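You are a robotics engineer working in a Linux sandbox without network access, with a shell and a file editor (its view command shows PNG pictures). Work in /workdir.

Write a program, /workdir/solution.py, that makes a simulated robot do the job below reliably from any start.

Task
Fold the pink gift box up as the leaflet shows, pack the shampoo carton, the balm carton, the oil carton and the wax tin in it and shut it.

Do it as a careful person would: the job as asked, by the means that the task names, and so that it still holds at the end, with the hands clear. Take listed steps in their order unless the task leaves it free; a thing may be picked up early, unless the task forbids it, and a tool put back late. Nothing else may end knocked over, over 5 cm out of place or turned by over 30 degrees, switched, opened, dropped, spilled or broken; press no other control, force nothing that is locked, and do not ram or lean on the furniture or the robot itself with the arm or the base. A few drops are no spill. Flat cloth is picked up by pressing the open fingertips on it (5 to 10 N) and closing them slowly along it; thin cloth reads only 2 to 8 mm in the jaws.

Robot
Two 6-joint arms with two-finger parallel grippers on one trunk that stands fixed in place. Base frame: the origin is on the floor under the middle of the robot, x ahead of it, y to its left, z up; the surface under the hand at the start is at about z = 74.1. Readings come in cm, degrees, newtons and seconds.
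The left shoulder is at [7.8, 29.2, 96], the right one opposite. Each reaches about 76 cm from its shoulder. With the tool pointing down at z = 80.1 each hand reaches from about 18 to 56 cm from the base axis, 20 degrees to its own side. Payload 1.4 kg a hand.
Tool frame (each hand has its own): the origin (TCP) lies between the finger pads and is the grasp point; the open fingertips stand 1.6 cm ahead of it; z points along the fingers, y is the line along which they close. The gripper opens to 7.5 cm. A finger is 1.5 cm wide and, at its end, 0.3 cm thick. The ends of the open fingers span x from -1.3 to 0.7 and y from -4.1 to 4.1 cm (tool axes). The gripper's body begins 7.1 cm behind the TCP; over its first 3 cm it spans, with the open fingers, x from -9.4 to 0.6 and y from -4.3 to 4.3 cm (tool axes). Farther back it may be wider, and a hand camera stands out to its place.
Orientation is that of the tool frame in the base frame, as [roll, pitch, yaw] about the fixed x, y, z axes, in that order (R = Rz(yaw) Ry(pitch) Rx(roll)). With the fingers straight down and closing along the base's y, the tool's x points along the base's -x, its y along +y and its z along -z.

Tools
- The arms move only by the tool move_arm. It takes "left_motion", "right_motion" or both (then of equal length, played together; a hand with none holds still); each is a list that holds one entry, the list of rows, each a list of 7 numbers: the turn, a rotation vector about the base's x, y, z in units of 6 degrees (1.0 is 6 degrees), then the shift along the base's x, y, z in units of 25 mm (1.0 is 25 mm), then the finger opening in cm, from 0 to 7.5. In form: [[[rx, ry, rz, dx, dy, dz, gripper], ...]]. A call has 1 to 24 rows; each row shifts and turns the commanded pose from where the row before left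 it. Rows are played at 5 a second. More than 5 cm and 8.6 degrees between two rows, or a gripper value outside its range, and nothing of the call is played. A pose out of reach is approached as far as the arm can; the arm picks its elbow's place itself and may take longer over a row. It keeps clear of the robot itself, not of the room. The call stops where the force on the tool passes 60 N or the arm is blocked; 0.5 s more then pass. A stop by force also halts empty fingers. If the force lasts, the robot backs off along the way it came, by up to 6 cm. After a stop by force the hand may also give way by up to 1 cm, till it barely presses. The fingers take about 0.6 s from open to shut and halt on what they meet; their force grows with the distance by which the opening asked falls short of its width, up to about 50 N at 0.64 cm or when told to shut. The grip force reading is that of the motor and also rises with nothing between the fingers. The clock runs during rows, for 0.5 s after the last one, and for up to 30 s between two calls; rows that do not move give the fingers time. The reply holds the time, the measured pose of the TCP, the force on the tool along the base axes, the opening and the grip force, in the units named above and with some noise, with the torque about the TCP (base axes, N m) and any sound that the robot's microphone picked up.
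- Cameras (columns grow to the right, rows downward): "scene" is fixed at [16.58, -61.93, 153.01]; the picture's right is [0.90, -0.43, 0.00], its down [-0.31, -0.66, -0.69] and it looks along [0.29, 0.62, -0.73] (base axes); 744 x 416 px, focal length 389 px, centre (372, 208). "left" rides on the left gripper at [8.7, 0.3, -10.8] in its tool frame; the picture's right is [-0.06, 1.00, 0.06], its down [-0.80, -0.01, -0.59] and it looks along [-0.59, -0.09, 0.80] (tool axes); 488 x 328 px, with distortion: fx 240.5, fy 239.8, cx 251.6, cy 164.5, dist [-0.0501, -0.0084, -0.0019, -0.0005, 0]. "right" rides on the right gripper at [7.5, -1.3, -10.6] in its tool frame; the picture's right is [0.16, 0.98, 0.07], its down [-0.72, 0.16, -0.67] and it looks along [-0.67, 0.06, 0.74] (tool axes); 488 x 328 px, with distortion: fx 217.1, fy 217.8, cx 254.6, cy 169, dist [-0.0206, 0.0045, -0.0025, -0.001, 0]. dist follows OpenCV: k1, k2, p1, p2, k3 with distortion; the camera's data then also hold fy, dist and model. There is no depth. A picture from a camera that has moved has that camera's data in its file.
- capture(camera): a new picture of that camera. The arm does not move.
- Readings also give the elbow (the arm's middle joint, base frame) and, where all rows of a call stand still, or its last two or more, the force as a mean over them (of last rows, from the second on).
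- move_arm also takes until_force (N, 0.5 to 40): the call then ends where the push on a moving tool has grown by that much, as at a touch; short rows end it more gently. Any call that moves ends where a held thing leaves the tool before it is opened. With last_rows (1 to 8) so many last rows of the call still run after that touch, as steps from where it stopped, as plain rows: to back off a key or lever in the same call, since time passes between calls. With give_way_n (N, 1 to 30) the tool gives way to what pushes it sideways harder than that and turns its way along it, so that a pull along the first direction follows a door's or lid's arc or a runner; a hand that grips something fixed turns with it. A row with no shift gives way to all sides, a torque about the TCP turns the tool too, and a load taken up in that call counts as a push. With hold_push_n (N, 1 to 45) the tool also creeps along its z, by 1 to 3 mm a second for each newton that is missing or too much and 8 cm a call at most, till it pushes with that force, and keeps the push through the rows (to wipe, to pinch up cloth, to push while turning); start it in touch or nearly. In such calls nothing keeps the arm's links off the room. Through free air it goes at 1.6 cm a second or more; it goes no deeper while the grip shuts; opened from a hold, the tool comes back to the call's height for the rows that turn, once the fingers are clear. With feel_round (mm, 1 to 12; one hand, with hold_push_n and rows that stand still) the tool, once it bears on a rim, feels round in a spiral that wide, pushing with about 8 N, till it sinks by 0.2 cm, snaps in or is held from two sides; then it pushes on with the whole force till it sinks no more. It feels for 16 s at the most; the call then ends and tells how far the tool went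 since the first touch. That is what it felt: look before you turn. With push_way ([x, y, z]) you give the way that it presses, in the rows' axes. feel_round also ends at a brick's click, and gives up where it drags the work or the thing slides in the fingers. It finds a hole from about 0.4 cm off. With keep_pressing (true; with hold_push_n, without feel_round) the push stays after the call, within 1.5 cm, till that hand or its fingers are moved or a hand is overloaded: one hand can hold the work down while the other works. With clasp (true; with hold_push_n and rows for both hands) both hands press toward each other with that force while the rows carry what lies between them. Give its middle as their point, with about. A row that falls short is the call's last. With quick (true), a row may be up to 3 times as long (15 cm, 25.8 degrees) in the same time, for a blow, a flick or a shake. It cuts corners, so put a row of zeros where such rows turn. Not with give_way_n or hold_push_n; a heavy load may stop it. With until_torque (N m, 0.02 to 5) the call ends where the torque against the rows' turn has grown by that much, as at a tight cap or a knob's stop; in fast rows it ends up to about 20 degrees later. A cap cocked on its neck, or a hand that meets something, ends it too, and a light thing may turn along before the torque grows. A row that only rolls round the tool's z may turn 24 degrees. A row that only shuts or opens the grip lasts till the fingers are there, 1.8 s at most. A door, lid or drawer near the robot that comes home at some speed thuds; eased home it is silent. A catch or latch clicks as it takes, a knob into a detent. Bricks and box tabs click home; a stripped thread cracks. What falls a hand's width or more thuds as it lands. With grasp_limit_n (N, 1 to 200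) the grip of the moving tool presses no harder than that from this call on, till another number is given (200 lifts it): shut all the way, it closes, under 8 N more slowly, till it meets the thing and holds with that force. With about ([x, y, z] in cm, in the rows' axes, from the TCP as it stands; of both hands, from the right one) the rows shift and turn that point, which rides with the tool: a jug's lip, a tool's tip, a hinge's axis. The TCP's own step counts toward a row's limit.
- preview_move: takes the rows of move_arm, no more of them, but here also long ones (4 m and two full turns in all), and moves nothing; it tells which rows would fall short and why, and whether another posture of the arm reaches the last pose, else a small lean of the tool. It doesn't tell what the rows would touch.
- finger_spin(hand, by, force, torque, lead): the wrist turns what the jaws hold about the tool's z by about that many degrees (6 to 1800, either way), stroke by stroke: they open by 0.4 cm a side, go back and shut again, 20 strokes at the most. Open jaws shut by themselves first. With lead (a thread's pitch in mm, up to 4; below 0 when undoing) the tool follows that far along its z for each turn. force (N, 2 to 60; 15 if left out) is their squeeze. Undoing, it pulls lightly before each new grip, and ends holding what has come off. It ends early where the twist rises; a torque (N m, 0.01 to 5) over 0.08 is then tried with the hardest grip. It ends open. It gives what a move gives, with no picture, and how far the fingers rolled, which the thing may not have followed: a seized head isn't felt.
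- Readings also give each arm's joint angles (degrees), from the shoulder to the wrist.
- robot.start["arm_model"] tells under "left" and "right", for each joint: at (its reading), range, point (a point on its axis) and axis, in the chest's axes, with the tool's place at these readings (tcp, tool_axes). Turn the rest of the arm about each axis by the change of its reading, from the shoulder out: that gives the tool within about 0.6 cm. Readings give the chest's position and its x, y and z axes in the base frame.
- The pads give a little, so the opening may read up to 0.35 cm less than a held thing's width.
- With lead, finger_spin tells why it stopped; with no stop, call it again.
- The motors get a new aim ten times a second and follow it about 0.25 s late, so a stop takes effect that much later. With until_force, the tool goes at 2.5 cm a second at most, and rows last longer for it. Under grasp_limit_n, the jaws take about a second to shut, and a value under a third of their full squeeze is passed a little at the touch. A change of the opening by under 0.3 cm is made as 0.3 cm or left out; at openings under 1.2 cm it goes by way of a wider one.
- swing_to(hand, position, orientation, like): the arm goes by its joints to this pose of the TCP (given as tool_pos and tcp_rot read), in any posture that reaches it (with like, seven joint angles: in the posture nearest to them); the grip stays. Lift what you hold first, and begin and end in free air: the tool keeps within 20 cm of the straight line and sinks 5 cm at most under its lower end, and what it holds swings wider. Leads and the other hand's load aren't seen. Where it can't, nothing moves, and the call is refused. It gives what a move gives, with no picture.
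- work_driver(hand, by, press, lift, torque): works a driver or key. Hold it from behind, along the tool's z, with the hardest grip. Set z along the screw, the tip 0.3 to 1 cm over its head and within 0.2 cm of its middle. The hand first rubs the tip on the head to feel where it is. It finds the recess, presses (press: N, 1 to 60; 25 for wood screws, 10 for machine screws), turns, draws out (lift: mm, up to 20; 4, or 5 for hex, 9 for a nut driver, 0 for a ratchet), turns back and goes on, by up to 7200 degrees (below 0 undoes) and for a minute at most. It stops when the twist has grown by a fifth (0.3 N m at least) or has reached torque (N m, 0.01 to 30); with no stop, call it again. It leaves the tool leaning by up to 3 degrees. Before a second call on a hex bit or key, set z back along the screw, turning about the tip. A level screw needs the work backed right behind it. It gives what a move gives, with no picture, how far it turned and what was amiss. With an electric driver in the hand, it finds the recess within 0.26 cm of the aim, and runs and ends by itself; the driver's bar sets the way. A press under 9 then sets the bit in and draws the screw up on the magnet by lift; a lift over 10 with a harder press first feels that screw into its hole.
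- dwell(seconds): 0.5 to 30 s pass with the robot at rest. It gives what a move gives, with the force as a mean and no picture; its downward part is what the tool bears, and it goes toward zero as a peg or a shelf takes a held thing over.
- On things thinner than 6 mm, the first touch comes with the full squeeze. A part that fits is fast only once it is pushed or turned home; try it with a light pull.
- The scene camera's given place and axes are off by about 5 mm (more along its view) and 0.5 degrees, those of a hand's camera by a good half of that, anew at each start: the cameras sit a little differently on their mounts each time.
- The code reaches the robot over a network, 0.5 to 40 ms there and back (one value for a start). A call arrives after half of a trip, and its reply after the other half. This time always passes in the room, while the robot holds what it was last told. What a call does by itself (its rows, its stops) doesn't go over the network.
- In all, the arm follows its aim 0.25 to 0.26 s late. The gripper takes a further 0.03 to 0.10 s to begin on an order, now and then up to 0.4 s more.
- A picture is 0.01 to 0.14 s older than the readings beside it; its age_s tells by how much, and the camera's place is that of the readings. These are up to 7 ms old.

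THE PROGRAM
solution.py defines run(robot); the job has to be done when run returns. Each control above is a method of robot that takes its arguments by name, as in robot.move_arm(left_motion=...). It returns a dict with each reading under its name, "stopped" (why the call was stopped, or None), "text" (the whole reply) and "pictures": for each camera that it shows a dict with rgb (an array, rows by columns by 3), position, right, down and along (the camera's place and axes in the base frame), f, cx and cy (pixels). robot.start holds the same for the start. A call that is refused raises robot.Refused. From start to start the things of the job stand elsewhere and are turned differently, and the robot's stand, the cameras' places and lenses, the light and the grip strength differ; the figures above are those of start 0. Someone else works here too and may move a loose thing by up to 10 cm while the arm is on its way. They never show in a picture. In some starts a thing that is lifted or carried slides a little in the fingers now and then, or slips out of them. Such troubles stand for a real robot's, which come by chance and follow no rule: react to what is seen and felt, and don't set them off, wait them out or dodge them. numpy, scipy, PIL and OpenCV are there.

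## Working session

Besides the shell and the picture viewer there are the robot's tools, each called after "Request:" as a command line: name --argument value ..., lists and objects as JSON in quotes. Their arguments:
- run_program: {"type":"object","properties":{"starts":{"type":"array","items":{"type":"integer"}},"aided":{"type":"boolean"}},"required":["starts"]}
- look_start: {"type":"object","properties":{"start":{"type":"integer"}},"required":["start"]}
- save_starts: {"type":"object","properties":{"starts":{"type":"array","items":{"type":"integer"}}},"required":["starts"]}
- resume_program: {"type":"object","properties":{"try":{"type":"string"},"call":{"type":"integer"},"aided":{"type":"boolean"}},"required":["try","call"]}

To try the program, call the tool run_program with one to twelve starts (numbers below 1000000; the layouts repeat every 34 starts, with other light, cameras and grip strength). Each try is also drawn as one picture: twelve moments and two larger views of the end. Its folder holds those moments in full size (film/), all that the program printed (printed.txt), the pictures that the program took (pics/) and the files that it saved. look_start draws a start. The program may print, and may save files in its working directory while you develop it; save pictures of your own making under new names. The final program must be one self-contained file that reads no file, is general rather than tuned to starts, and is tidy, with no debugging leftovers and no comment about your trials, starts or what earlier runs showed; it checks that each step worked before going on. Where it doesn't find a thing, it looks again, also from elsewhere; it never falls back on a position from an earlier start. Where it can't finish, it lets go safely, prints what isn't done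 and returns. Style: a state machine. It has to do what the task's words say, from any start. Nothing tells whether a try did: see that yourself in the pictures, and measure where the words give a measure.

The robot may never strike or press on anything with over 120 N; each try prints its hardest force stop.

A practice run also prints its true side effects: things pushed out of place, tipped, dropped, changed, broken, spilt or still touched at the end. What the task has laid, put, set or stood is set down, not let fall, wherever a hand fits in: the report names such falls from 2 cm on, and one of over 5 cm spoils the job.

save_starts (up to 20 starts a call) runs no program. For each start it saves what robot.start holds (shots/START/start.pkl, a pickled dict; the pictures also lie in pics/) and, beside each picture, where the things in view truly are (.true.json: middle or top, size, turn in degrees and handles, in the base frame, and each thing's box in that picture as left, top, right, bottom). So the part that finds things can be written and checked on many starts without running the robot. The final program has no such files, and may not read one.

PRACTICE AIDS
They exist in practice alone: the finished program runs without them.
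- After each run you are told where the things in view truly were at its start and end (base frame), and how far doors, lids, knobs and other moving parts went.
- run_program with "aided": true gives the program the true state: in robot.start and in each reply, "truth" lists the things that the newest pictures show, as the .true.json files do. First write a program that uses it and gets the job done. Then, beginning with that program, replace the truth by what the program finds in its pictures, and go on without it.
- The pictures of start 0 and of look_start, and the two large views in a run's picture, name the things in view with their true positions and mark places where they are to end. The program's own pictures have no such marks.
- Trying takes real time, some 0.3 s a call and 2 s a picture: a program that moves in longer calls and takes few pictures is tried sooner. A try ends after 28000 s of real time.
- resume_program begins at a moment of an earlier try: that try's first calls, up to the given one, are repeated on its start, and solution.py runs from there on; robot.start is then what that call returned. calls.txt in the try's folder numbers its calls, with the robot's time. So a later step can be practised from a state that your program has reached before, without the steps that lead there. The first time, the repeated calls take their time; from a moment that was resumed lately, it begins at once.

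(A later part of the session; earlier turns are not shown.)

```bash
cd /workdir && cat src/h_job.py src/i_run.py
```

```text
# ---------------------------------------------------------------- the job

FRONT_RANGES = {"front": (0, 96), "rim&inner": (0, 92)}
LID_RANGES = {"back": (0, 92), "lid": (0, 96)}
TUCKS = (("flap", 102, 45), ("wing+", 178, 89), ("wing-", 178, 89))   # how far each is bent over, and is to stay


class Job(Folder):
    """The steps of the job. Each looks what is left to do, does it and checks it, or raises a Setback."""

    def survey(self):
        """Finds the blank, the table's edge and the goods, and measures the arms' errors against the blank."""
        world = self.world
        views = [self.picture(camera) for camera in CAMERAS]
        if world.find_box(views, np.arange(-180, 180, 4)) < 0.45 or world.observe(views, {}) < 0.6:
            self.park()
            raise Setback("the blank is not in view")
        for hand, (turn, height) in itertools.product(HANDS, ((-40, 13), (20, 9), (-90, 9))):
            place = (np.clip(world.x[0] - 7, 33, 38), 9 * SIDE[hand], world.x[2] + height)
            self.alone(hand, Step(tool_at(rot(EZ, turn * SIDE[hand]) @ DOWN, place), 3.0))
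            views.append(self.picture(hand))
            world.sight_fingers(views[-1], self.arms[hand].width)
            world.observe(views[-1:], {})
        self.park()
        world.find_table(views + self.look())
        self.seek_goods(KINDS, views)

    def crease(self, name, stance, top, goal):
        """Works a flap over in pinches, each up to the top angle, till it stays at the goal."""
        self.doubts, place = {name: (0, min(goal + 36, 102))}, self.world.x[:2].copy()
        for _ in range(14):
            before = self.world.angle(name)
            if name in SIDES and before > 50:
                self.doubts = {name: (32, 96), f"front ear{name[-1]}&back ear{name[-1]}": (-52, 0)}
            if before >= goal:
                return
            if norm(self.world.x[:2] - place) > 3.5:
                raise Setback("the box has crept away")
            if before < 7:
                self.crack(stance, flap_length(name), 26 if name in SIDES else 31)
            else:
                self.ratchet(stance, flap_length(name), top)
            self.gauge(stance)
            self.slips += self.world.angle(name) < 4
            if goal - 6 < self.world.angle(name) < before + 1.5 and before > 30:
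                return
        raise Setback(f"the {name.strip('+-')} does not stay up")

    def fold_sides(self):
        """Folds up the sides, first the one that the hands can best get at."""
        for _ in range(4):
            names = [name for name in SIDES if self.world.angle(name) < 74]
            if not names:
                return
            stance, = self.arrange(lambda: max((self.best(self.flap_options(name, (0, -3, 3, -6, 6))) for name in names),
                                               key=lambda plan: plan[0]), 7, -2)
            self.alone(stance.hand, stance.step(flap_length(stance.crease) - 7, 0, 0, WIDE, INNER))
            self.look_again()
            self.crease(stance.crease, stance, 172, 83)
            self.lift(stance.hand)
        raise Setback("a side does not stay up")

    def fold_ears(self):
        for name in ("front ear+", "back ear+", "front ear-", "back ear-"):
            self.doubts = {name: (-60, 102)}
            for _ in range(4):
                if self.world.angle(name) >= 84:
                    break
                stance, hold = self.ear_stance(name)
                self.take_hold(hold, stance.hand, stance.poke(-42), 15)
                if self.world.angle(name) < 35:
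                    self.poke_ear(stance)
                    self.lift(stance.hand)
                    self.inspect()
                if self.world.angle(name) > 15:
                    self.turn_ear(stance, 178)
                    self.lift(stance.hand)
                self.release(hold)
                self.inspect()
            if self.world.angle(name) < 78:
                raise Setback("an ear does not stay in")

    def fold_front(self):
        world, self.doubts = self.world, FRONT_RANGES
        if not self.tabs_clicked() and world.angle("front") < 80:
            if world.angle("front") + self.front_roll() < 18:
                stance, = self.arrange(lambda: self.best(self.flap_options("rim", (0, -1.5, 1.5), 5.07, False)))
                self.alone(stance.hand, stance.step(-2, 0, 0, WIDE, INNER))
                self.crack(stance, 5.07, 33)
                self.gauge(stance)
                self.slips += world.angle("front") + self.front_roll() < 4
                self.lift(stance.hand)
            stance, hold = self.front_stance()
            outside = stance.scoop(11, 0).raised(11)
            self.take_hold(hold, stance.hand, stance.step(2, 11, 0, 3), 26)
            self.gauge(stance, outside)
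            if self.front_roll() < 42 or world.angle("front") < 8:
                self.scoop_front(stance)
                self.curl_front(stance)
                self.gauge(stance, outside)
            if self.front_roll() < 38 or world.angle("front") < 6:
                raise Setback("the front wall did not come up")
            self.roll_front(stance)
            self.seat_front(stance)
            self.lift(stance.hand)
            self.release(hold)
            self.inspect()
        for x, most in ((0, 22), (-4, 26), (4, 30)):
            if not self.tabs_clicked() and world.angle("front") >= 80:
                self.press_tabs(x, most)
        if not self.tabs_clicked():
            raise Setback("the tabs have not clicked home")
        self.doubts = {}
        for name, angle in {"front": 89.5, "rim": 80, "inner": 99}.items():
            world.expect(name, angle)
        for name in (*SIDES, "front ear+", "front ear-"):
            world.expect(name, 89.3)

    def raise_back(self):
        world = self.world
        if world.angle("flap") < 18:
            stance, = self.arrange(lambda: self.best(self.flap_options("flap", (0, -3, 3), whole=False)))
            self.alone(stance.hand, stance.step(-3, 0, 0, WIDE, INNER))
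            self.crease("flap", stance, 100, 18)
            self.lift(stance.hand)

        def plan():
            raised = panel_blocks(world.poses(changes={"back": 90, "lid": 30}))
            return self.choose(self.lid_options(23.6, 0), self.holds([(0, -3), (-3, -3), (3, -3)], raised[5:7], grip=3.0))

        stance, hold = self.arrange(plan, 7, -7.5)
        arm, self.doubts = self.arms[stance.hand], LID_RANGES
        self.take_hold(hold, stance.hand, stance.heave(26.6, 0), 14)
        self.raise_lid(stance, "flap", 32)
        stood = world.angle("back") > 70
        arm.go(stance.heave(8.8, 76), stance.heave(14, 56), stance.heave(22, 40), stance.heave(28, 25))
        self.inspect()
        self.lift(stance.hand)
        self.release(hold)
        if not stood:
            raise Setback("the back wall did not come up")

    def fold_tucks(self):
        """The wings must stand by themselves to pass the sides. The flap is to keep its spring, which holds the lid."""
        world = self.world

        def holds():
            return self.rim_holds((0, -4, 4), 12) if world.packed else self.holds([(x, y) for x in (0, -3, 3) for y in (-3, 0)])

        for name, top, goal in TUCKS:
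            if world.packed:
                self.doubts = {name: (0, 130)}
                self.overlook()
            if world.angle(name) < goal - 6:
                stance, hold = self.arrange(lambda: self.choose(self.flap_options(name, (0, -2, 2)), holds()))
                self.take_hold(hold, stance.hand, self.on_lid(stance, world.angle("back")), 12)
                self.bear_down(stance)
                self.crease(name, stance, top, goal)
                world.expect("back", 25, 5)
                self.lift(stance.hand)
                self.release(hold)
                self.doubts = LID_RANGES
                self.inspect()

    def unpacked(self):
        return [name for name in KINDS if name not in self.world.packed]

    def pack(self):
        world = self.world
        for name in self.unpacked():
            for _ in range(3):
                self.seek_goods([name])
                if name not in world.goods:
                    raise Setback(f"the {name} is not in view")
                good = world.goods[name]
                if self.best(self.grasps(good, 1.6))[0] > -4:
                    break
                self.draw_near(good)
            else:
                raise Setback(f"the {name} can't be taken")

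            def plan():
                pairs = itertools.product(self.grasps(world.goods.get(name, good), 1.6), self.grasps(self.slot(good)[0], 0))
                return max(((self.comfort(a[0]) + self.comfort(b[0] + 1) - a[1], a[4], b[4]) for a, b in pairs
                            if (a[4].hand, a[4].lean) == (b[4].hand, b[4].lean) and b[0] > 0.1),
                           key=lambda pair: pair[0], default=(-np.inf, None, None))

            take, put = self.arrange(plan, 8)
            self.pick(world.goods.get(name, good), take)
            self.stow(put)

    def lid_angle(self):
        return self.world.angle("back") + self.world.angle("lid") - 90

    def shut(self):
        """One hand stops the box at its front while the other brings the lid down; then the first tucks the flap in."""
        world, self.doubts = self.world, LID_RANGES

        def plan():
            fronts = self.rank([(cost + 0.3 * abs(s.along), s.hand, [
                s.stop(0.6, 0.2), s.stop(4, 10), s.step(-1.5, 7, -40, 0.2, INNER), s.flush(0, 12)], s)
                for cost, s in self.stances("front", (0, -2, 2), (-12, 4, 20, 35))], self.loose(), self.standing("back"))
            return self.choose(self.lid_options(20, 90), fronts)

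        back, front = self.arrange(plan, 13.5, -7.5)
        pusher, tucker = self.arms[back.hand], self.arms[front.hand]
        self.travel(**{back.hand: self.over(back.heave(26, 0)), front.hand: front.stop(4, 8)})
        self.look_again()
        tucker.settle(front.stop(1.5, 1))
        tucker.go(front.stop(0.6, 0.6), front.stop(0.6, 0.2, 6))
        self.raise_lid(back, "lid", 28.16)
        if world.angle("back") < 75:
            raise Setback("the back wall did not come up")
        for name in ("back ear+", "back ear-"):
            world.expect(name, 91)
        pusher.go(back.heave(8.8, 80), back.heave(8.8, 56), back.heave(12.2, 56), speed=0.8)
        pusher.go(*[back.heave(12.2, angle, 1.5) for angle in (75, 92, 105)],
                  *[back.lower(angle, 2.2) for angle in (40, 48, 56, 66)], speed=0.5)
        tucker.relax()
        tucker.glide(front.stop(3.5, 2), front.stop(4, 9))
        aim = self.set_ajar(back, 66)
        self.tuck_flap(back.as_aimed(pusher), front, aim)
        self.press_flush(pusher, front.as_aimed(tucker))
        if not self.is_shut():
            raise Setback("the lid does not stay shut")

    def is_shut(self):
        return self.lid_angle() > 84

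    def set_ajar(self, back, aim):
        """Lowers the lid till its flap hangs just over the rim, and tells at what angle the hand aims for that."""
        pusher = self.arms[back.hand]
        for _ in range(4):
            self.world.loosen_box(0.6, 2)
            self.look(doubts={"back": (88, 88), "lid": (30, 85)})
            if abs(self.lid_angle() - 66) < 3:
                break
            aim += np.clip(0.9 * (66 - self.lid_angle()), -8, 8)
            pusher.go(back.as_aimed(pusher).lower(aim, 2.2), speed=0.4)
        if abs(self.lid_angle() - 66) > 7:
            raise Setback("the lid does not come down")
        return aim

    def tuck_flap(self, back, front, aim):
        """One hand braces the lid's hinge; the other bends the flap in and draws it down into the box."""
        world, pusher, tucker = self.world, self.arms[back.hand], self.arms[front.hand]
        tucker.settle(front.tuck(self.lid_angle(), world.angle("flap") - 10).raised(1.2))
        self.look([front.hand])
        lid, push = self.lid_angle(), 1.0
        tucker.settle(front.tuck(lid, world.angle("flap") - 15))
        for bends in ((*np.linspace(world.angle("flap"), 104, 5)[1:], 104), (104, 104)):
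            for flap in bends:
                step = front.tuck(lid, flap, push)
                tucker.go(step, speed=0.4)
                push = np.clip(push + 3 * tucker.miss(step) @ front.frame()[:3, 0] + (flap < 100), 1, 11)
                pusher.go(back.lower(aim, 2.2, max(push - 2.5, 0)))
            world.loosen_box(0.4, 1)
            world.expect("lid", world.angle("lid"), 4)
            self.look(doubts={"flap": (40, 120)})
            back, front = back.as_aimed(pusher), front.as_aimed(tucker)
        if world.angle("flap") < 85:
            raise Setback("the flap does not bend in")
        for angle in np.linspace(lid, 78, 4)[1:]:
            tucker.go(front.tuck(angle, 103, push, 1), speed=0.4)
            pusher.go(back.lower(aim + angle - lid, 2.2, max(push - 3, 0) * (angle < 78)), speed=0.3)
        tucker.go(front.tuck(75, 92), front.tuck(74, 50), speed=0.4)
        pusher.go(back.lower(85, 4), speed=0.3)

    def press_flush(self, pusher, front):
        """Presses the lid home with one finger, till the other one bears on the rim."""
        world, tucker = self.world, self.arms[front.hand]
        tucker.glide(front.stop(1, 9), front.flush(3.5))
        world.loosen_box(0.6, 2)
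        world.expect("flap", 90)
        self.look(doubts={"lid": (70, 92)})
        tucker.go(front.flush(1), front.flush(0, 10), speed=0.4, rest=1)
        pusher.relax()
        pusher.glide(*[pusher.here()._replace(grip=WIDE).raised(rise) for rise in (0.4, 5)], speed=0.5)
        tucker.relax()
        self.lift(front.hand)
        world.loosen_box(0.6, 2)
        self.inspect()

    def clear_up(self):
        self.park()
        self.look(doubts=LID_RANGES)

    def recover(self):
        """Lets go gently, clears the hands, and looks how things stand."""
        for arm in self.arms.values():
            arm.relax()
        for arm in self.arms.values():
            if arm.carried and arm.width > arm.carried.size[1] - 0.9:
                self.set_down(arm)
            arm.carried = None
            arm.go(arm.here()._replace(grip=min(arm.width + 3.5, WIDE)), speed=0.5, grasp_limit_n=200)
        for hand in sorted(HANDS, key=lambda hand: -self.arms[hand].place()[2, 3]):
            self.lift(hand)
            self.arms[hand].realign()
        self.park()
        for arm in self.arms.values():
            arm.realign()
        self.world.loosen_box(1.5, 4)
        self.look(doubts=LID_RANGES if self.world.angle("back") > 3 else self.doubts)
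        if self.doubts:
            self.overlook()
        self.seek_goods(self.unpacked())


# ---------------------------------------------------------------- the state machine

class State(enum.Enum):
    """The states in their order: what each is for, its step, and how often that may be tried."""
    SURVEY = ("find the blank", Job.survey, 3)
    SIDES = ("fold up the sides", Job.fold_sides, 10)
    EARS = ("turn in the ears", Job.fold_ears, 5)
    FRONT = ("roll the front wall over and click its tabs home", Job.fold_front, 6)
    BACK = ("fold up the back wall", Job.raise_back, 4)
    TUCKS = ("fold the wings and the flap", Job.fold_tucks, 5)
    PACK = ("pack the goods", Job.pack, 10)
    SHUT = ("shut the lid", Job.shut, 5)
    CLEAR = ("take the hands clear", Job.clear_up, 3)
    DONE = ("", None, 0)

    def __init__(self, purpose, step, tries):
        self.purpose, self.step, self.tries = purpose, step, tries

    def onward(self):
        """This state and those after it."""
        return list(State)[list(State).index(self):]


def attempt(job, step):
    """Takes a step, and tells whether it worked."""
    try:
        step(job)
        return True
    except (Setback, job.robot.Refused) as trouble:
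        print("Setback:", trouble)
        return False


def work(job, state):
    failures = dict.fromkeys(State, 0)
    while state is not State.DONE and failures[state] < state.tries:
        if not attempt(job, state.step):
            failures[state] += 1
            any(attempt(job, Job.recover) for _ in range(3))
            if state is State.SHUT and failures[state] < state.tries:
                state = State.TUCKS
        elif state is State.CLEAR and not job.is_shut():
            state = State.SHUT
            failures[state] += 1
        else:
            state = state.onward()[1]
    return state


def run(robot):
    left = work(Job(robot), State.SURVEY).onward()[:-1]
    print("Not done: " + "; ".join(state.purpose for state in left) if left else "The box is folded, packed and shut.")
```

```bash
cd /workdir && cat src/g_fold.py | head -420
```

```text
# ---------------------------------------------------------------- folding

OUTER, INNER = 1, -1


def fingertip(lean, across):
    """The lowest point of a fingertip when the hand leans so far toward its camera."""
    return np.array([0.475 * np.sign(lean) - 0.075, across, 1.6])


class Stance(namedtuple("Stance", "world hand crease along turn lean")):
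    """A hand that closes across a crease. Places are given as x (out from the crease) and z (over the table)."""

    def frame(self):
        return self.world.box() @ crease_frame(self.crease)

    def point(self, finger, grip):
        return fingertip(self.lean, -np.sign(self.turn) * finger * grip / 2)

    def step(self, x, z, tilt, grip, finger=OUTER, force=(0, 0)):
        """A positive tilt raises the outer finger."""
        F, point = self.frame(), self.point(finger, grip)
        R = F[:3, :3] @ rot(EY, -tilt) @ rot(EZ, self.turn) @ DOWN @ rot(EY, -self.lean)
        return Step(tool_at(R, apply(F, (x, self.along, z)), point), grip, F[:3, :3] @ (force[0], 0, force[1]), point)

    def where(self, arm, finger=OUTER):
        return apply(inv(self.frame()) @ arm.place(), self.point(finger, arm.width))[::2]

    def as_aimed(self, arm):
        """This stance, at that place along the crease where the arm aims now."""
        return self._replace(along=apply(inv(self.frame()) @ arm.aimed(), self.point(0, 0))[1])

    def polar(self, panel, y):
        """How far from the crease, and at which angle, this place on a panel's middle line now is."""
        x, _, z = apply(inv(self.frame()) @ self.world.poses()[panel], (0, y, MID))
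        return np.hypot(x, z - MID), heading((x, z - MID))

    def astride(self, z, grip):
        """The fingertips at this height on either side of the standing wall."""
        return self.step(-0.35 if self.crease == "front" else 4 * cos(self.world.angle(self.crease)), z, 0, grip, 0)

    def pinch(self, x, tilt, width, press, squeeze=0.0):
        """The inner finger presses on the card at x, and the jaws are told to shut to less than this width."""
        return self.step(x, BOARD, tilt, width, INNER, (0, -press))._replace(grip=width - squeeze)

    def bend(self, x, radius, angle, press):
        """A pinch whose outer fingertip is behind a flap at this angle, so far from its crease."""
        across = behind(radius, angle) - (x, BOARD)
        step = self.step(x, BOARD, heading(across), norm(across), INNER, (-np.interp(angle, (115, 150), (0, 0.3 * press)), -press))
        return step._replace(point=self.point(np.interp(angle, (110, 160), (-1, 0)), step.grip))

    def scoop(self, length, angle, push=0.0, overlap=1.8):
        """The slanted outer finger under the edge of a flap at this angle, and later behind it."""
        steep = max(angle, 65)
        x, z = behind(length, angle) - overlap * ray(steep)
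        inward = -np.interp(steep - angle, (0, 25), (0, push))
        return self.step(x, max(z, 0.1), -25, 3.0, force=(inward * cos(angle), inward * sin(angle)))

    def heave(self, length, angle, push=0.0):
        """The slanted, shut fingers under the lid or the back wall, and 2 cm past this place on it."""
        tilt = np.interp(angle, (5, 20, 48, 76), (-40, -62, -62, -40))
        steep = max(angle, 106 + tilt)
        x, z = behind(length, angle) - 2 * ray(steep)
        return self.step(x, max(z, 0.3), tilt, 0.2, INNER, (-push * sin(angle), push * cos(angle)))

    def lower(self, angle, push=0.0, brace=0.0):
        """The inner finger on the lid, at this angle to the upright back wall; the outer one closes in behind the wall."""
        place = behind(5.6, 90 + angle) + (0, WALL)
        across = (np.interp(angle, (40, 64), (2.5, MID)), 3.8) - place
        return self.step(*place, max(heading(across), -40), min(norm(across), WIDE), INNER,
                         (-brace - push * cos(angle), -push * sin(angle)))

    def tuck(self, lid, flap, push=0.0, down=0.0):
        """From the front, the shut fingertips on the face of the lid's flap, when lid and flap are at these angles."""
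        T = self.world.poses(changes={"lid": lid + 90 - self.world.angle("back"), "flap": flap})["flap"]
        x, _, z = apply(inv(self.frame()) @ T, PANELS["flap"].crease + (0, 2.8, -0.3))
        return self.step(x, z, -40, 0.2, INNER, (-push, -push * cos(lid) - down))

    def stop(self, x, z, down=0.0):
        """The shut fingertips before the front wall, slanted out of the lid's way."""
        return self.step(x, z, -32, 0.2, INNER, (0, -down))

    def flush(self, rise, down=0.0):
        """The outer fingertip over the rim, and the inner one over the shut lid."""
        return self.step(-0.4, TOP + rise, 0, 1.8, OUTER, (0, -down))

    def clamp(self, wall, tilt, grip, radius=WALL - 0.25, down=0.0):
        """The jaws over the inner wall and the rim, with their tips on the front wall when that is at this angle."""
        return self.step(*(radius * ray(wall) + (0, MID)), tilt, grip, 0, (0, -down))

    def sweep(self, wall, over, push=0.0, outside=0.0):
        """The inner fingertip low on the inner wall, at this angle to the front wall at that; the outer one trails."""
        x, z = WALL * ray(wall) + 0.66 * ray(wall + 62) + behind(1.0, wall + over)
        return self.step(x + outside, max(z, 4.3), -42, 4.6, INNER, (-push, 0))

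    def prop(self, wall):
        """The outer fingertip behind the front wall at this angle, and the inner one on the inner wall."""
        return self.step(*behind(3.1, wall), -42, 4.0)

    def roll(self, over, down):
        """The outer fingertip on the upright front wall, and the inner one on the inner wall at this angle to it."""
        outer = np.array([MID, np.interp(over, (90, 150), (2.7, 2.0))])
        across = outer - (-0.5, WALL + 0.3) - behind(3.3, 88 + over)
        return self.step(*outer, min(heading(across), 0), norm(across), OUTER, (-4, -down))

    def sleeve(self, z, grip, down=0.0, tilt=0):
        """The jaws over the upright front wall, down to this height. A tilt draws the inner wall downward."""
        slant = (WALL - z) * sin(0.7 * tilt)
        return self.step(MID + slant, z, tilt, max(grip, 1 + slant), OUTER, (0, -down))._replace(grip=grip)


def behind(radius, angle):
    """The place on the outer face of a flap at this angle, so far from its crease."""
    return np.array([radius * cos(angle) + MID * sin(angle), MID + radius * sin(angle) - MID * cos(angle)])


class Astride(namedtuple("Astride", "world hand ear turn skew lean")):
    """A hand astride a side wall at an ear. Places are given from the ear's crease: inward, and along the wall."""

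    def step(self, finger, inward, along, z, grip, tilt=0, force=(0, 0)):
        """That finger's leading corner at this place; a tilt lowers the outer finger."""
        box, signs = self.world.box(), -np.sign(PANELS[self.ear].crease) * (1, 1, 0)
        R = rot(EY, -signs[0] * tilt) @ rot(EZ, self.turn + self.skew) @ DOWN @ rot(EY, -self.lean)
        point = fingertip(0.5 - self.fin_leads(), -finger * np.sign(R[0, 1]) * signs[0] * grip / 2)
        place = signs * (inward - HALF_X, along - 7.82, 0) + z * EZ
        return Step(box @ tool_at(R, place, point), grip, box[:3, :3] @ (signs * (*force, 0)), point)

    def fin_leads(self):
        return int(self.turn * PANELS[self.ear].crease[1] < 0)

    def poke(self, angle, push=0.0):
        """The outer fingertip low behind the ear, where it does not tip the side wall."""
        inward, along = 4.4 * sin(angle), -4.4 * cos(angle)
        return self.step(OUTER, inward, along, 1.3, np.clip(2.8 - inward, 3.5, WIDE), 18,
                         (push * cos(angle), push * sin(angle)))

    def swing(self, angle, push=0.0, outside=1.6):
        """The inner finger behind the ear's top edge, and the other one so far outside the wall."""
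        lead = 2.5 * np.tan(RAD * (42 - self.lean if self.fin_leads() else self.lean))
        inward, along = 3.5 * sin(angle) - MID * cos(angle), -3.5 * cos(angle) - MID * sin(angle)
        return self.step(INNER, inward, along - lead, 2.2, inward + outside, 0, (push * cos(angle), push * sin(angle)))


class Hold(namedtuple("Hold", "world hand place turn lean grip")):
    """Fingertips that press the box to the table."""

    def step(self, force=(0, 0, 0)):
        box, point = self.world.box(), fingertip(self.lean, 0)
        R = box[:3, :3] @ rot(EZ, self.turn) @ DOWN @ rot(EY, -self.lean)
        return Step(tool_at(R, apply(box, self.place), point), self.grip, force, point)


def flap_length(name):
    outline = PANELS[name].outline
    return apply(inv(crease_frame(name)), np.column_stack([outline, np.zeros(len(outline))]))[:, 0].max()


class Folder(Packer):
    """The ways of bending the card."""

    slips = 0   # how often a flat flap's edge has slipped off the finger

    def stances(self, crease, alongs, leans=(-12, -3, 4, 12, 19, 26)):
        for hand, along, turn, lean in itertools.product(HANDS, alongs, (90, -90), leans):
            yield 0.02 * abs(lean - 4) + 0.06 * abs(along - alongs[0]), Stance(self.world, hand, crease, along, turn, lean)

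    def holds(self, places, blocks=(), z=BOARD, grip=6.0, leans=(-20, 3, 20, 35), force=22):
        """Ranked ways of pressing on the box at these places, of which the first is liked best."""
        options = []
        for hand, place, turn, lean in itertools.product(HANDS, places, range(0, 360, 30), leans):
            hold = Hold(self.world, hand, (*place, z), turn, lean, grip)
            options.append((0.05 * norm(np.subtract(place, places[0])) + 0.012 * abs(lean), hand,
                            [hold.step(-force * EZ), hold.step().raised(7.5 - z)], hold))
        return self.rank(options, self.standing() + list(blocks))

    def rim_holds(self, xs, force):
        """Ranked ways of pressing on the rolled front wall, with the fingertips lying across it."""
        holds = self.holds([(x, -7.75) for x in xs], z=TOP, grip=0.3, leans=(0,), force=force)
        return [option for option in holds if abs(sin(option[4].turn)) > 0.4]

    def press(self, hold, force):
        arm = self.arms[hold.hand]
        arm.settle(hold.step().raised(1))
        if arm.miss(hold.step())[2] > 1.8:
            raise Setback("something is in the way of the holding hand")
        arm.go(hold.step(), hold.step(-force * EZ))
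        self.world.loosen_box(0.3, 1)

    def release(self, hold):
        arm = self.arms[hold.hand]
        arm.relax()
        self.lift(hold.hand)
        self.world.loosen_box(0.8, 2)

    def take_hold(self, hold, hand, step, force):
        """One hand holds the box down, and the other waits over its first step."""
        self.travel(**{hold.hand: self.over(hold.step()), hand: self.over(step)})
        self.look_again()
        self.press(hold, force)

    def look_again(self, cameras=CAMERAS):
        """A look that also makes sure that the box still is where the step was planned for."""
        before = self.world.x[:2].copy()
        self.look(cameras)
        if norm(self.world.x[:2] - before) > 2.5:
            raise Setback("the box has been moved")

    def track(self, place):
        """The panels' poses as the box goes straight to this place (x, y, yaw)."""
        track = []
        for between in np.linspace(self.world.x[World.PLACE], place, 6):
            with self.world.box_at(between):
                track.append(self.world.poses())
        return track

    def pushed(self, track):
        """Each good that lies in the box's track, with the place to which the box would push it."""
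        for good in list(self.world.goods.values()):
            gaps = [min(block_distance(good.dots() - 2 * EZ, *block).min() for block in panel_blocks(poses)) for poses in track]
            met = np.less(gaps, min(gaps[0] - 0.2, 1.0))
            if met.any():
                yield good, apply(track[-1]["floor"] @ inv(track[met.argmax() - 1]["floor"]), good.place())

    def toll(self, place):
        """What speaks against bringing the box to this place: goods in the way, or the leaflet."""
        track = self.track(place)
        gaps = [min(self.off_leaflet(corners_of(block)).min() for block in panel_blocks(poses)) for poses in track]
        if min(gaps) < min(gaps[0] - 0.2, 1.0):
            return np.inf
        return sum(2 + 0.5 * norm(end - good.place()) for good, end in self.pushed(track))

    def put_aside(self, good, track):
        """Moves a good out of the box's track, if a hand can take it; tells whether it did."""
        ease, grasp = self.best(self.grasps(good, 1.6))
        if ease > -6:
            self.pick(good, grasp)
            self.set_down(self.arms[grasp.hand], [block for poses in track[1::2] for block in panel_blocks(poses)])
        return ease > -6

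    def move_box(self, place):
        """Brings the box to this place, after putting aside the goods that it would push far or toward the table's edge."""
        track = self.track(place)
        met = list(self.pushed(track))
        for good, end in met:
            if self.inland(end) < 7 or norm(end - good.place()) > 7:
                self.put_aside(good, track)
        (self.drag if self.handles() else self.slide)(place)
        if met:
            self.seek_goods([good.name for good, _ in met])

    def clear_for(self, plan, enough):
        """Puts aside a good that hinders the plan, if that would be good enough with none about; tells whether it did."""
        world = self.world
        with world.without(KINDS):
            free = plan()[0]
        for name, good in list(world.goods.items()) if free > enough else ():
            with world.without(set(KINDS) - {name}):
                hinders = plan()[0] < free - 1.5
            if hinders and self.put_aside(good, []):
                self.seek_goods([name])
                return True
        return False

    def berths(self, least):
        """Places between the arms, so far behind the table's edge at least, to which the box could be brought."""
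        world, berths = self.world, []
        square = world.x[3] + wrap(heading(world.table[:, 0]) - world.x[3], 180)
        yaws = square + np.arange(-28, 29, 14) if self.handles() else [world.x[3]]
        for depth, aside, yaw in itertools.product(np.arange(least, 22, 3), range(-16, 17, 8), yaws):
            x = (world.table[:3, 3] @ world.table[:3, 0] + depth - aside * world.table[1, 0]) / world.table[0, 0]
            if 33 < x and (x < 41 or depth < 17):
                berths.append(np.array([x, aside, yaw]))
        return sorted(berths, key=lambda place: norm((place - world.x[World.PLACE]) * (1, 1, 0.3)))

    def better_berth(self, plan, best, least, fair):
        """A place for the box at which the plan beats this score, or None."""
        berth = None
        for place in self.berths(least):
            toll, met = self.toll(place), [good.name for good, _ in self.pushed(self.track(place))]
            if toll < -best:
                with self.world.box_at(place), self.world.without(met):
                    best, berth = max((best, berth), (plan()[0] - toll, place), key=lambda pair: pair[0])
            if berth is not None and best > fair + 0.5:
                break
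        return berth

    def arrange(self, plan, least=7.0, fair=-3.0):
        """The best plan, after moving goods or the box if the plan is less than fair as they stand."""
        for moves_left in range(5, -1, -1):
            found, brink = plan(), 5 * max(least - 1.5 - self.inland(self.world.x[:3]), 0)
            if found[0] - brink >= fair or not moves_left:
                break
            if not self.clear_for(plan, max(fair + brink - 2, found[0] + 1.5)):
                berth = self.better_berth(plan, found[0] - brink + 1, least, fair)
                if berth is None:
                    break
                self.move_box(berth)
        if found[1] is None:
            raise Setback("the hands have no room for the next step")
        return found[1:]

    def slide(self, place):
        """Presses lightly on the flat blank and slides it to this place (x, y, yaw)."""
        world, options = self.world, []
        for _, cost, hand, _, hold in self.holds([(x, y) for x in (0, -4, 4, -7, 7) for y in (6, 0)], grip=2.0, force=8):
            with world.box_at(place):
                room = self.room(hand, [hold.step(-11 * EZ), hold.step().raised(7)], (), self.standing())[0]
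            if room > -1:
                options.append((cost - self.comfort(room), hand, [hold.step(), hold.step().raised(7)], hold))
        hold = self.best(self.rank(options, self.loose(), self.standing()))[1]
        if hold is None:
            return self.slide(self.halfway(place))
        self.alone(hold.hand, hold.step())
        self.look_again([hold.hand, "scene"])
        self.press(hold, 8)
        pull = 2.5 * unit(np.append(place[:2] - world.x[:2], 0))
        world.x[:2] = place[:2]
        self.arms[hold.hand].go(hold.step(pull - 8 * EZ), speed=0.7, rest=1)
        world.loosen_box(1, 8)
        self.release(hold)
        self.look()

    def halfway(self, place):
        here = self.world.x[World.PLACE]
        if norm(place - here) < 6:
            raise Setback("no hand can move the box")
        return (here + place) / 2

    def handles(self):
        """The walls that stand, and by which the box can be drawn."""
        return [name for name in (*SIDES, "front") if abs(self.world.angle(name) - 90) < 16]

    def drag(self, place):
        """Takes the box by a wall and draws it to this place (x, y, yaw)."""
        world, here, options = self.world, self.world.x[World.PLACE], []
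        for cost, s in itertools.chain(*[self.stances(name, (0, -4, 4)) for name in self.handles()]):
            with world.box_at(place):
                room = self.room(s.hand, [s.astride(7, 3.5), s.astride(2.8, 3.5)], (), self.standing())[0]
            if room > -1:
                options.append((cost - self.comfort(room), s.hand, [s.astride(7, 3.5), s.astride(2.8, 3.5)], s))
        stance = self.best(self.rank(options, self.loose(), self.standing()))[1]
        if stance is None:
            return self.drag(self.halfway(place))
        arm = self.arms[stance.hand]
        self.alone(stance.hand, stance.astride(7, 3.5))
        self.look_again([stance.hand, "scene"])
        arm.settle(stance.astride(5.8, 3.5))
        arm.go(stance.astride(2.8, 3.5), stance.astride(2.8, 0), speed=0.6, rest=2, grasp_limit_n=35)
        grasp, path = inv(arm.place()) @ world.box(), []
        for between in np.linspace(world.x[World.PLACE], place, 5):
            with world.box_at(between):
                path.append(stance.astride(3.0, 0))
        arm.go(*path, speed=0.7, rest=1)
        box = arm.place() @ grasp
        world.x[World.PLACE] = *box[:2, 3], here[2] + wrap(heading(box[:, 0]) - here[2])
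        world.loosen_box(1, 5)
        arm.relax()
        arm.go(arm.here()._replace(grip=3.5), grasp_limit_n=200)
        self.lift(stance.hand)
        self.look()

    def crack(self, stance, length, top):
        """Lifts a flat flap by its edge, slowly, till its crease gives. The inner finger slides, which keeps the pinch tight."""
        arm, press, level = self.arms[stance.hand], min(31 + 3.5 * self.slips, 38), -5.0

        def pinched(tilt, width):
            x = np.sqrt(length ** 2 - (width * sin(max(tilt + 2, 0))) ** 2) - width * cos(tilt)
            down = np.interp(tilt, (20, 33), (press, 0.8 * press))
            return stance.step(x, BOARD, tilt, width, INNER, (-0.15 * down, -down))

        arm.glide(stance.pinch(length - 7.1, level, WIDE, 0).raised(2.2))
        self.look([stance.hand])
        arm.settle(stance.pinch(length - 7.1, level, WIDE, 0).raised(0.9))
        arm.go(*[stance.pinch(length - 7.1, level, WIDE, force) for force in (0, 5)], speed=0.3)
        arm.go(stance.pinch(length - 7.1, level, WIDE, press))
        for grip in (6.8, 6.5, 6.2):
            arm.go(pinched(level, grip), rest=1)
            if arm.squeeze > 0.3 * press:
                break
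        for tilts in np.linspace(level + 1, top, 24).reshape(-1, 2):
            arm.go(*[pinched(tilt, np.interp(tilt, (level, 16, top), (grip, 5.6, 5.3))) for tilt in tilts])
        arm.go(pinched(top, 6.3))
        self.let_go(stance, stance.where(arm, INNER)[0], top)

    def let_go(self, stance, x, tilt):
        self.arms[stance.hand].glide(stance.pinch(x, tilt, WIDE, 0), stance.step(x + 0.3, 2.5, 26, WIDE, INNER),
                                     speed=1.5, grasp_limit_n=200)
        self.world.loosen_box(0.5, 2)

    def gauge(self, stance, step=None):
        """Looks from here and from over the inner side of the crease, or the step, since one view can't tell a flap's angle."""
        arm, first = self.arms[stance.hand], self.picture(stance.hand)
        arm.glide(step or stance.step(max(stance.where(arm, INNER)[0], -3), 3, 0, WIDE, INNER))
        self.inspect([stance.hand, "scene"], [first])
        if self.world.match < 0.35:
            raise Setback("the box does not look as it should")

    def ratchet(self, stance, length, top, press=24):
        """Takes a flap whose edge is off the table as far over as one pinch can."""
        arm, start = self.arms[stance.hand], self.world.angle(stance.crease)
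        edge = behind(length, start)
        x = max(max(edge[0], 0.3) + 0.5 - WIDE, -length - 0.8)
        level = np.interp(edge[1], (1, 2, 4), (-4, -1, 5))
        radius = min(length - 1.2, 0.15 - 0.5 * x)

        def on_edge(angle, tilt):
            return (behind(length, angle) - (x, BOARD)) @ (cos(tilt), sin(tilt))

        arm.settle(stance.step(x, 1.1, level, WIDE, INNER))
        arm.go(stance.pinch(x, level, WIDE, 0), stance.pinch(x, level, WIDE, press))
        if start < 70:
            arm.go(stance.pinch(x, level, 6.9, press, 0.8), rest=2, grasp_limit_n=0.45 * press)
            for tilt in (14, 28):
                width = arm.width - 0.6
                arm.go(stance.pinch(x, tilt, width, press, min(1.2, width - on_edge(110, 28))), speed=0.5)
            while on_edge(105, 28) < arm.width < width - 0.5:
                width = arm.width - 0.5
                arm.go(stance.pinch(x, 28, width, press, 0.8), speed=0.5, rest=1)
```

```bash
cd /workdir && sed -n 420,600p src/g_fold.py; cat src/e_goods.py
```

```text
                arm.go(stance.pinch(x, 28, width, press, 0.8), speed=0.5, rest=1)
        if start >= 70 or arm.width < on_edge(100, 28):
            path = [stance.bend(x, radius, angle, press) for angle in np.linspace(100, top if radius > 1.9 else 120, 6)]
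            arm.go(*path, speed=0.5, rest=1, grasp_limit_n=0.7 * press)
            arm.go(*path[::-1], speed=0.5)
        arm.go(stance.pinch(x, 20, WIDE, press), speed=0.5, grasp_limit_n=200)
        self.let_go(stance, x, 20)

    def flap_options(self, name, alongs, length=None, whole=True):
        """Ranked stances for lifting a flap's edge and, if whole, for working it right over."""
        length, back = length or flap_length(name), self.world.angle("back")
        return self.rank([(cost + 2 * (not -5 < s.lean < 22), s.hand, [
            s.step(length - 7, 7, 0, WIDE, INNER), s.pinch(length - 7, -4.5, WIDE, 28), s.pinch(length - 6.5, 28, 6, 26)]
            + whole * [s.bend(-length - 0.8, 0.55 + length / 2, angle, 24) for angle in (126, 170)]
            + ([self.on_lid(s, back).raised(3)] if back > 5 else []), s)
            for cost, s in self.stances(name, alongs)], self.standing(but="back" if "lid" in lineage(name) else name))

    def on_lid(self, stance, back):
        """The inner finger over its place on the lid, when the back wall is at this angle and the lid in proportion."""
        world, step = self.world, stance.step(flap_length(stance.crease) - 7, 2.5, -4.4, WIDE, INNER)
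        place = apply(inv(world.box()) @ step.T, step.point)
        lid = world.poses(changes={"back": back, "lid": world.angle("lid") * back / max(world.angle("back"), 1)})["lid"]
        return step._replace(T=tool_at(step.T[:3, :3], apply(lid, place), step.point)).raised(back / 12)

    def bear_down(self, stance):
        """Brings the springy lid down near the table with the inner finger."""
        world = self.world
        self.arms[stance.hand].glide(*[self.on_lid(stance, back) for back in np.linspace(world.angle("back"), 0, 4)], speed=1.2)
        for name in ("back", "lid"):
            world.expect(name, min(world.angle(name), 6), 4)

    def ear_stance(self, name):
        end = np.sign(PANELS[name].crease[1])
        places = [(x, -end * y) for x in (0, -4, 4) for y in (3, 10.5, 16)]

        def plan():
            options = []
            for hand, turn, skew, lean in itertools.product(HANDS, (90, -90), (0, -12, 12), (16, 26, 36)):
                s = Astride(self.world, hand, name, turn, skew, lean)
                steps = [s.poke(-45).raised(6), s.poke(-45), s.poke(100, 2), s.swing(30), s.swing(90, 2), s.swing(180)]
                options.append((0.1 * abs(skew) + 0.04 * (36 - lean), hand, steps, s))
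            return self.choose(self.rank(options, self.loose(), self.standing()), self.holds(places))

        return self.arrange(plan)

    def poke_ear(self, stance):
        arm, start = self.arms[stance.hand], min(self.world.angle(stance.ear) - 24, -42)
        arm.glide(stance.poke(start).raised(5))
        self.look([stance.hand])
        arm.settle(stance.poke(start))
        arm.go(*[stance.poke(angle, 2) for angle in np.linspace(start + 20, 80, 6)], speed=0.6)
        arm.go(*[stance.poke(angle) for angle in (50, 20)])

    def turn_ear(self, stance, top):
        """Swings an ear in, and pinches it toward its side wall up to the top angle."""
        arm, start = self.arms[stance.hand], self.world.angle(stance.ear) - 25
        arm.glide(stance.swing(start).raised(4))
        self.look([stance.hand])
        arm.settle(stance.swing(start))
        arm.go(*[stance.swing(angle, 1.5) for angle in np.linspace(start, 110, 5)], stance.swing(130, 1.5, 0.5), speed=0.6)
        arm.go(stance.swing(145, 0, 0.1), stance.swing(top, 0, 0.1), speed=0.3, rest=2, grasp_limit_n=25)
        arm.go(stance.swing(135, 0, 0.1), *[stance.swing(angle) for angle in (110, 90, 70)], speed=0.6, grasp_limit_n=200)

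    def front_stance(self):
        def plan():
            works = self.rank([(cost, s.hand, [s.scoop(11, 0).raised(11), s.scoop(11, 0), s.scoop(9.7, 95), s.clamp(20, -35, 0, down=15),
                                               s.clamp(0, 26, 0, down=18), s.sweep(20, 55, 0, 2), s.prop(90), s.sleeve(1, 1, 14),
                                               s.sleeve(10, 3)], s)
                               for cost, s in self.stances("front", (0, -2, 2))], self.loose(), self.standing("front"))
            return self.choose(works, self.holds([(x, y) for x in (0, -3, 3) for y in (3.5, 5)]))

        return self.arrange(plan, 7, -7.5)

    def scoop_front(self, stance):
        """Gets a finger under the lifted front edge, and raises the three front panels by it."""
        arm, length = self.arms[stance.hand], stance.polar("inner", -17.9)[0]
        arm.settle(stance.scoop(11.2, 0).raised(0.5))
        arm.go(stance.step(10.6, 0, -25, 3, force=(0, -2)))
        arm.follow([stance.scoop(length, angle, 4) for angle in range(6, 99)], 1, 8, 1.3)

    def curl_front(self, stance):
        """Clamps the inner wall and the rim and turns them together, since a stiff rim would keep the tabs from going home."""
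        arm, radius = self.arms[stance.hand], WALL
        arm.go(stance.scoop(9.7, 70), stance.clamp(52, -35, 3.5, 7.5), stance.clamp(45, -35, 3, radius), speed=0.8)
        for grip in (2.5, 1.5):
            radius += WALL - 0.25 - norm(stance.where(arm, 0) - (0, MID))
            arm.go(stance.clamp(45, -35, grip, radius), speed=0.4, rest=1)
        arm.go(stance.clamp(45, -35, 0, radius), speed=0.3, rest=3, grasp_limit_n=35)
        if not 0.13 < arm.width < 0.9:
            raise Setback("the front wall did not come up")
        arm.follow([stance.clamp(wall, -35, 0) for wall in range(45, 2, -1)], 4, 18)
        arm.go(*[stance.clamp(0, tilt, 0, down=18) for tilt in (-20, 0, 26)], speed=0.5, rest=1)
        arm.go(stance.clamp(25, 22, 0), stance.clamp(55, 22, 0), speed=0.6)
        arm.go(stance.clamp(38, 5, 3.5), stance.step(3.2, 10.5, 0, 3.5, 0), grasp_limit_n=200)

    def roll_front(self, stance):
        """Pushes the front wall upright by the inner wall, and rolls that over the ears and down."""
        arm, wall, over = self.arms[stance.hand], min(self.world.angle("front"), 55), min(self.front_roll(), 95)
        arm.glide(self.over(stance.sweep(wall, over, outside=2.2)))
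        arm.settle(stance.sweep(wall, over, outside=2.2))
        arm.go(stance.sweep(wall, over), *[stance.sweep(angle, over + 8, 3) for angle in np.linspace(wall + 8, 70, 4)], speed=0.6)
        arm.follow([stance.prop(angle) for angle in range(42, 92)], 3, 8)
        for over, down in ((95, 2), (115, 5), (135, 8), (152, 8)):
            arm.go(stance.roll(over, down), speed=0.3, rest=1, grasp_limit_n=20)

    def front_roll(self):
        return self.world.angle("rim") + self.world.angle("inner")

    def seat_front(self, stance):
        """Pinches the rolled wall shut. The tabs drag on the floor, less with each pinch, and then drop into the slots."""
        arm = self.arms[stance.hand]
        for squeeze in (30, 45, 50, 50, 50):
            arm.go(stance.sleeve(0.9, 3.0, 2), speed=0.4, rest=1)
            if stance.where(arm)[1] > 3.4:
                break
            arm.go(stance.sleeve(1.1, 0), speed=0.25, rest=4, grasp_limit_n=squeeze)
            if arm.width < 0.98 or self.tabs_clicked():
                break
        shut = 0.5 < arm.width < 1.3 and stance.where(arm)[1] < 3.4
        for tilt in (0, 7, 14, 20):
            if shut and not self.tabs_clicked():
                arm.go(stance.sleeve(1.1, 0.3 * (tilt == 0), 5, tilt), speed=0.3, rest=2, grasp_limit_n=22)
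        arm.go(stance.sleeve(1.1, max(arm.width, 2.5), 2), speed=0.2, rest=1)
        arm.relax()
        arm.go(stance.step(0.75, max(stance.where(arm)[1], 1.8), 0, 6.8), speed=0.5, grasp_limit_n=200)
        if not shut:
            raise Setback("the front wall did not roll over")

    def press_tabs(self, x, most):
        """Presses on the rolled wall from above, ever harder, till the tabs click."""
        hold, = self.arrange(lambda: self.best(self.rim_holds([x], 28)))
        arm = self.arms[hold.hand]
        self.alone(hold.hand, hold.step())
        self.look([hold.hand])
        self.press(hold, 10)
        for force in range(14, most + 1, 4):
            _, across, above = arm.miss(hold.step()) @ self.world.box()[:3, :3]
            if not self.tabs_clicked() and above > -0.7 and abs(across) < 0.55:
                arm.go(hold.step(-force * EZ), speed=0.3, rest=2)
        self.release(hold)
        self.inspect()

    def tabs_clicked(self):
        return sum(arm.clicks for arm in self.arms.values()) >= 2

    def lid_options(self, length, last):
        return self.rank([(cost + 0.3 * abs(s.along), s.hand, [
            s.heave(length + 3, 0).raised(7), *[s.heave(length, angle) for angle in (0, 20, 48)], s.heave(8.8, 30), s.heave(8.8, 102),
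            *[s.lower(angle, angle / 9) for angle in (30, 66, 90) if angle <= last]], s)
            for cost, s in self.stances("back", (0, -2, 2), (-12, 4, 20, 35))], self.loose(), self.standing("back"))

    def raise_lid(self, stance, panel, y):
        """Lifts the lid by its far end, slides in under it, and pushes it close to its hinge till the back wall stands."""
        arm, (length, start) = self.arms[stance.hand], stance.polar(panel, y)
        outside = stance.heave(max(length, stance.polar("flap", 32)[0]) + 3.3, min(start, 40) - 3)
        arm.glide(self.over(outside))
        arm.settle(outside.raised(0.5))
        arm.go(outside._replace(force=-2 * EZ), speed=0.3)
        clear = arm.miss(outside)[2] + 0.25   # slanted fingertips would jam on the table
        if clear > 1.5:
            raise Setback("something is in the way behind the lid")
        arm.go(outside.raised(clear), *[stance.heave(length - 0.6, angle).raised(clear)
                                        for angle in np.linspace(min(start, 40) + 1, 48, 10)], speed=0.7)
        arm.go(stance.heave(14, 40), stance.heave(8.8, 30), speed=0.8)
        arm.go(*[stance.heave(8.8, angle, 2.5) for angle in np.linspace(40, 102, 7)], speed=0.5, rest=1)
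        self.world.loosen_box(0.6, 2)
        self.look(doubts={"back": (12, 92), "lid": (8, 64)})


# ---------------------------------------------------------------- the goods

TIN = "wax tin"
KINDS = {   # tint and usual size
    "balm carton": (Tint(130, 38, 0.17, 1.1), (10.7, 3.65, 2.2)),
    "shampoo carton": (Tint(208, 24, 0.33, 1.1), (10.1, 4.4, 2.2)),
    "oil carton": (Tint(42, 16, 0.35, 1.1), (8.0, 2.6, 2.2)),
    TIN: (Tint(2, 16, 0.52, 1.1), (5.3, 5.3, 2.2)),
}
COMPASS = rot(EZ, np.arange(0, 360, 10))[:, :2, 0]


class Good(namedtuple("Good", "name T size")):
    """A carton or the tin; T is the pose of the middle of its foot."""

    def block(self):
        return self.T, self.size * (-0.5, -0.5, 0), self.size * (0.5, 0.5, 1)

    def corners(self):
        foot = COMPASS[::2] if self.name == TIN else np.array([(1, 1), (-1, 1), (-1, -1), (1, -1)])
        return apply(self.T, np.vstack([np.insert(foot / 2, 2, z, 1) for z in (0, 1)]) * self.size)

    def dots(self, share=1.0):
        """Points spread over this share of the top."""
        share *= 0.8 if self.name == TIN else 1
        return apply(self.T, np.mgrid[-1:1:8j, -1:1:4j, 1:2].reshape(3, -1).T * self.size * (share / 2, share / 2, 1))

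    def place(self):
        return self.T[:3, 3]

    def moved(self, T):
        return self._replace(T=T @ self.T)


def blobs(view, name):
    """Outlines of the patches that have this good's tint."""
    mask = cv2.morphologyEx(view.tinted(KINDS[name][0]), cv2.MORPH_OPEN, np.ones((3, 3))) * view.free
    mask = cv2.morphologyEx(mask, cv2.MORPH_CLOSE, np.ones((7, 7)))
    hulls = [cv2.convexHull(contour) for contour in cv2.findContours(mask, cv2.RETR_EXTERNAL, cv2.CHAIN_APPROX_SIMPLE)[0]]
    return [np.float32(hull[:, 0]) for hull in hulls if cv2.contourArea(hull) > 60]


def fit_good(view, eye, blob, guess, poses, resize):
    """The good near the guess whose outline matches the blob, and how much the two overlap (1 at best)."""
    extent = (blob @ COMPASS.T).max(0) + 0.8

    def varied(v):
        stretch = v[[3, 3, 5]] if guess.name == TIN else v[3:]
        return Good(guess.name, guess.T @ pose(rot(EZ, 10 * v[2]), (*v[:2], 0)), guess.size * (1 + resize * stretch))

    def misses(v, clear):
        reach = view.project(eye, varied(v).corners()) @ COMPASS.T
        miss = extent - reach.max(0)
        short = np.sqrt(np.log1p(miss ** 2 / 4)) * clear[reach.argmax(0)]
        return np.r_[np.where(miss > 0, 2 * np.arcsinh(miss / 4), -short), 0.1 * v[:3], v[3:]]

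    def visible(points):
        return view.shows(view.project(eye, points)) & (hits(poses, eye[:3, 3], points).min(0) > 0.97)

    v, clear = np.zeros(6), np.full(len(guess.corners()), 0.5)
    for _ in range(3):
        v = least_squares(misses, v, args=(clear,), max_nfev=15).x
        clear = visible(varied(v).corners())
    good = varied(v)
    hull = cv2.convexHull(np.float32(view.project(eye, good.corners())))
    common = cv2.intersectConvexConvex(hull, blob)[0]
    due = cv2.contourArea(hull) * max(visible(good.dots(0.85)).mean(), 0.5)
    return good, min(common / max(due + cv2.contourArea(blob) - common, 1), 1) - 0.03 * norm(v[3:])


def spot_good(view, eye, name, poses, z):
    """All that looks like this good, lying at this height, with how well it does."""
    size = np.array(KINDS[name][1])
    for blob in blobs(view, name):
        middle, sides, turn = cv2.minAreaRect(np.float32(view.on_plane(eye, blob, z + 1.5)[:, :2]))
        if 12 < middle[0] < 82 and abs(middle[1]) < 68 and 0.3 < np.prod(sides) / np.prod(size[:2]) < 3.5:
            T = pose(rot(EZ, turn + 90 * (sides[1] > sides[0])), (*middle, z))
            yield fit_good(view, eye, blob, Good(name, T, size), poses, 0.05)
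```

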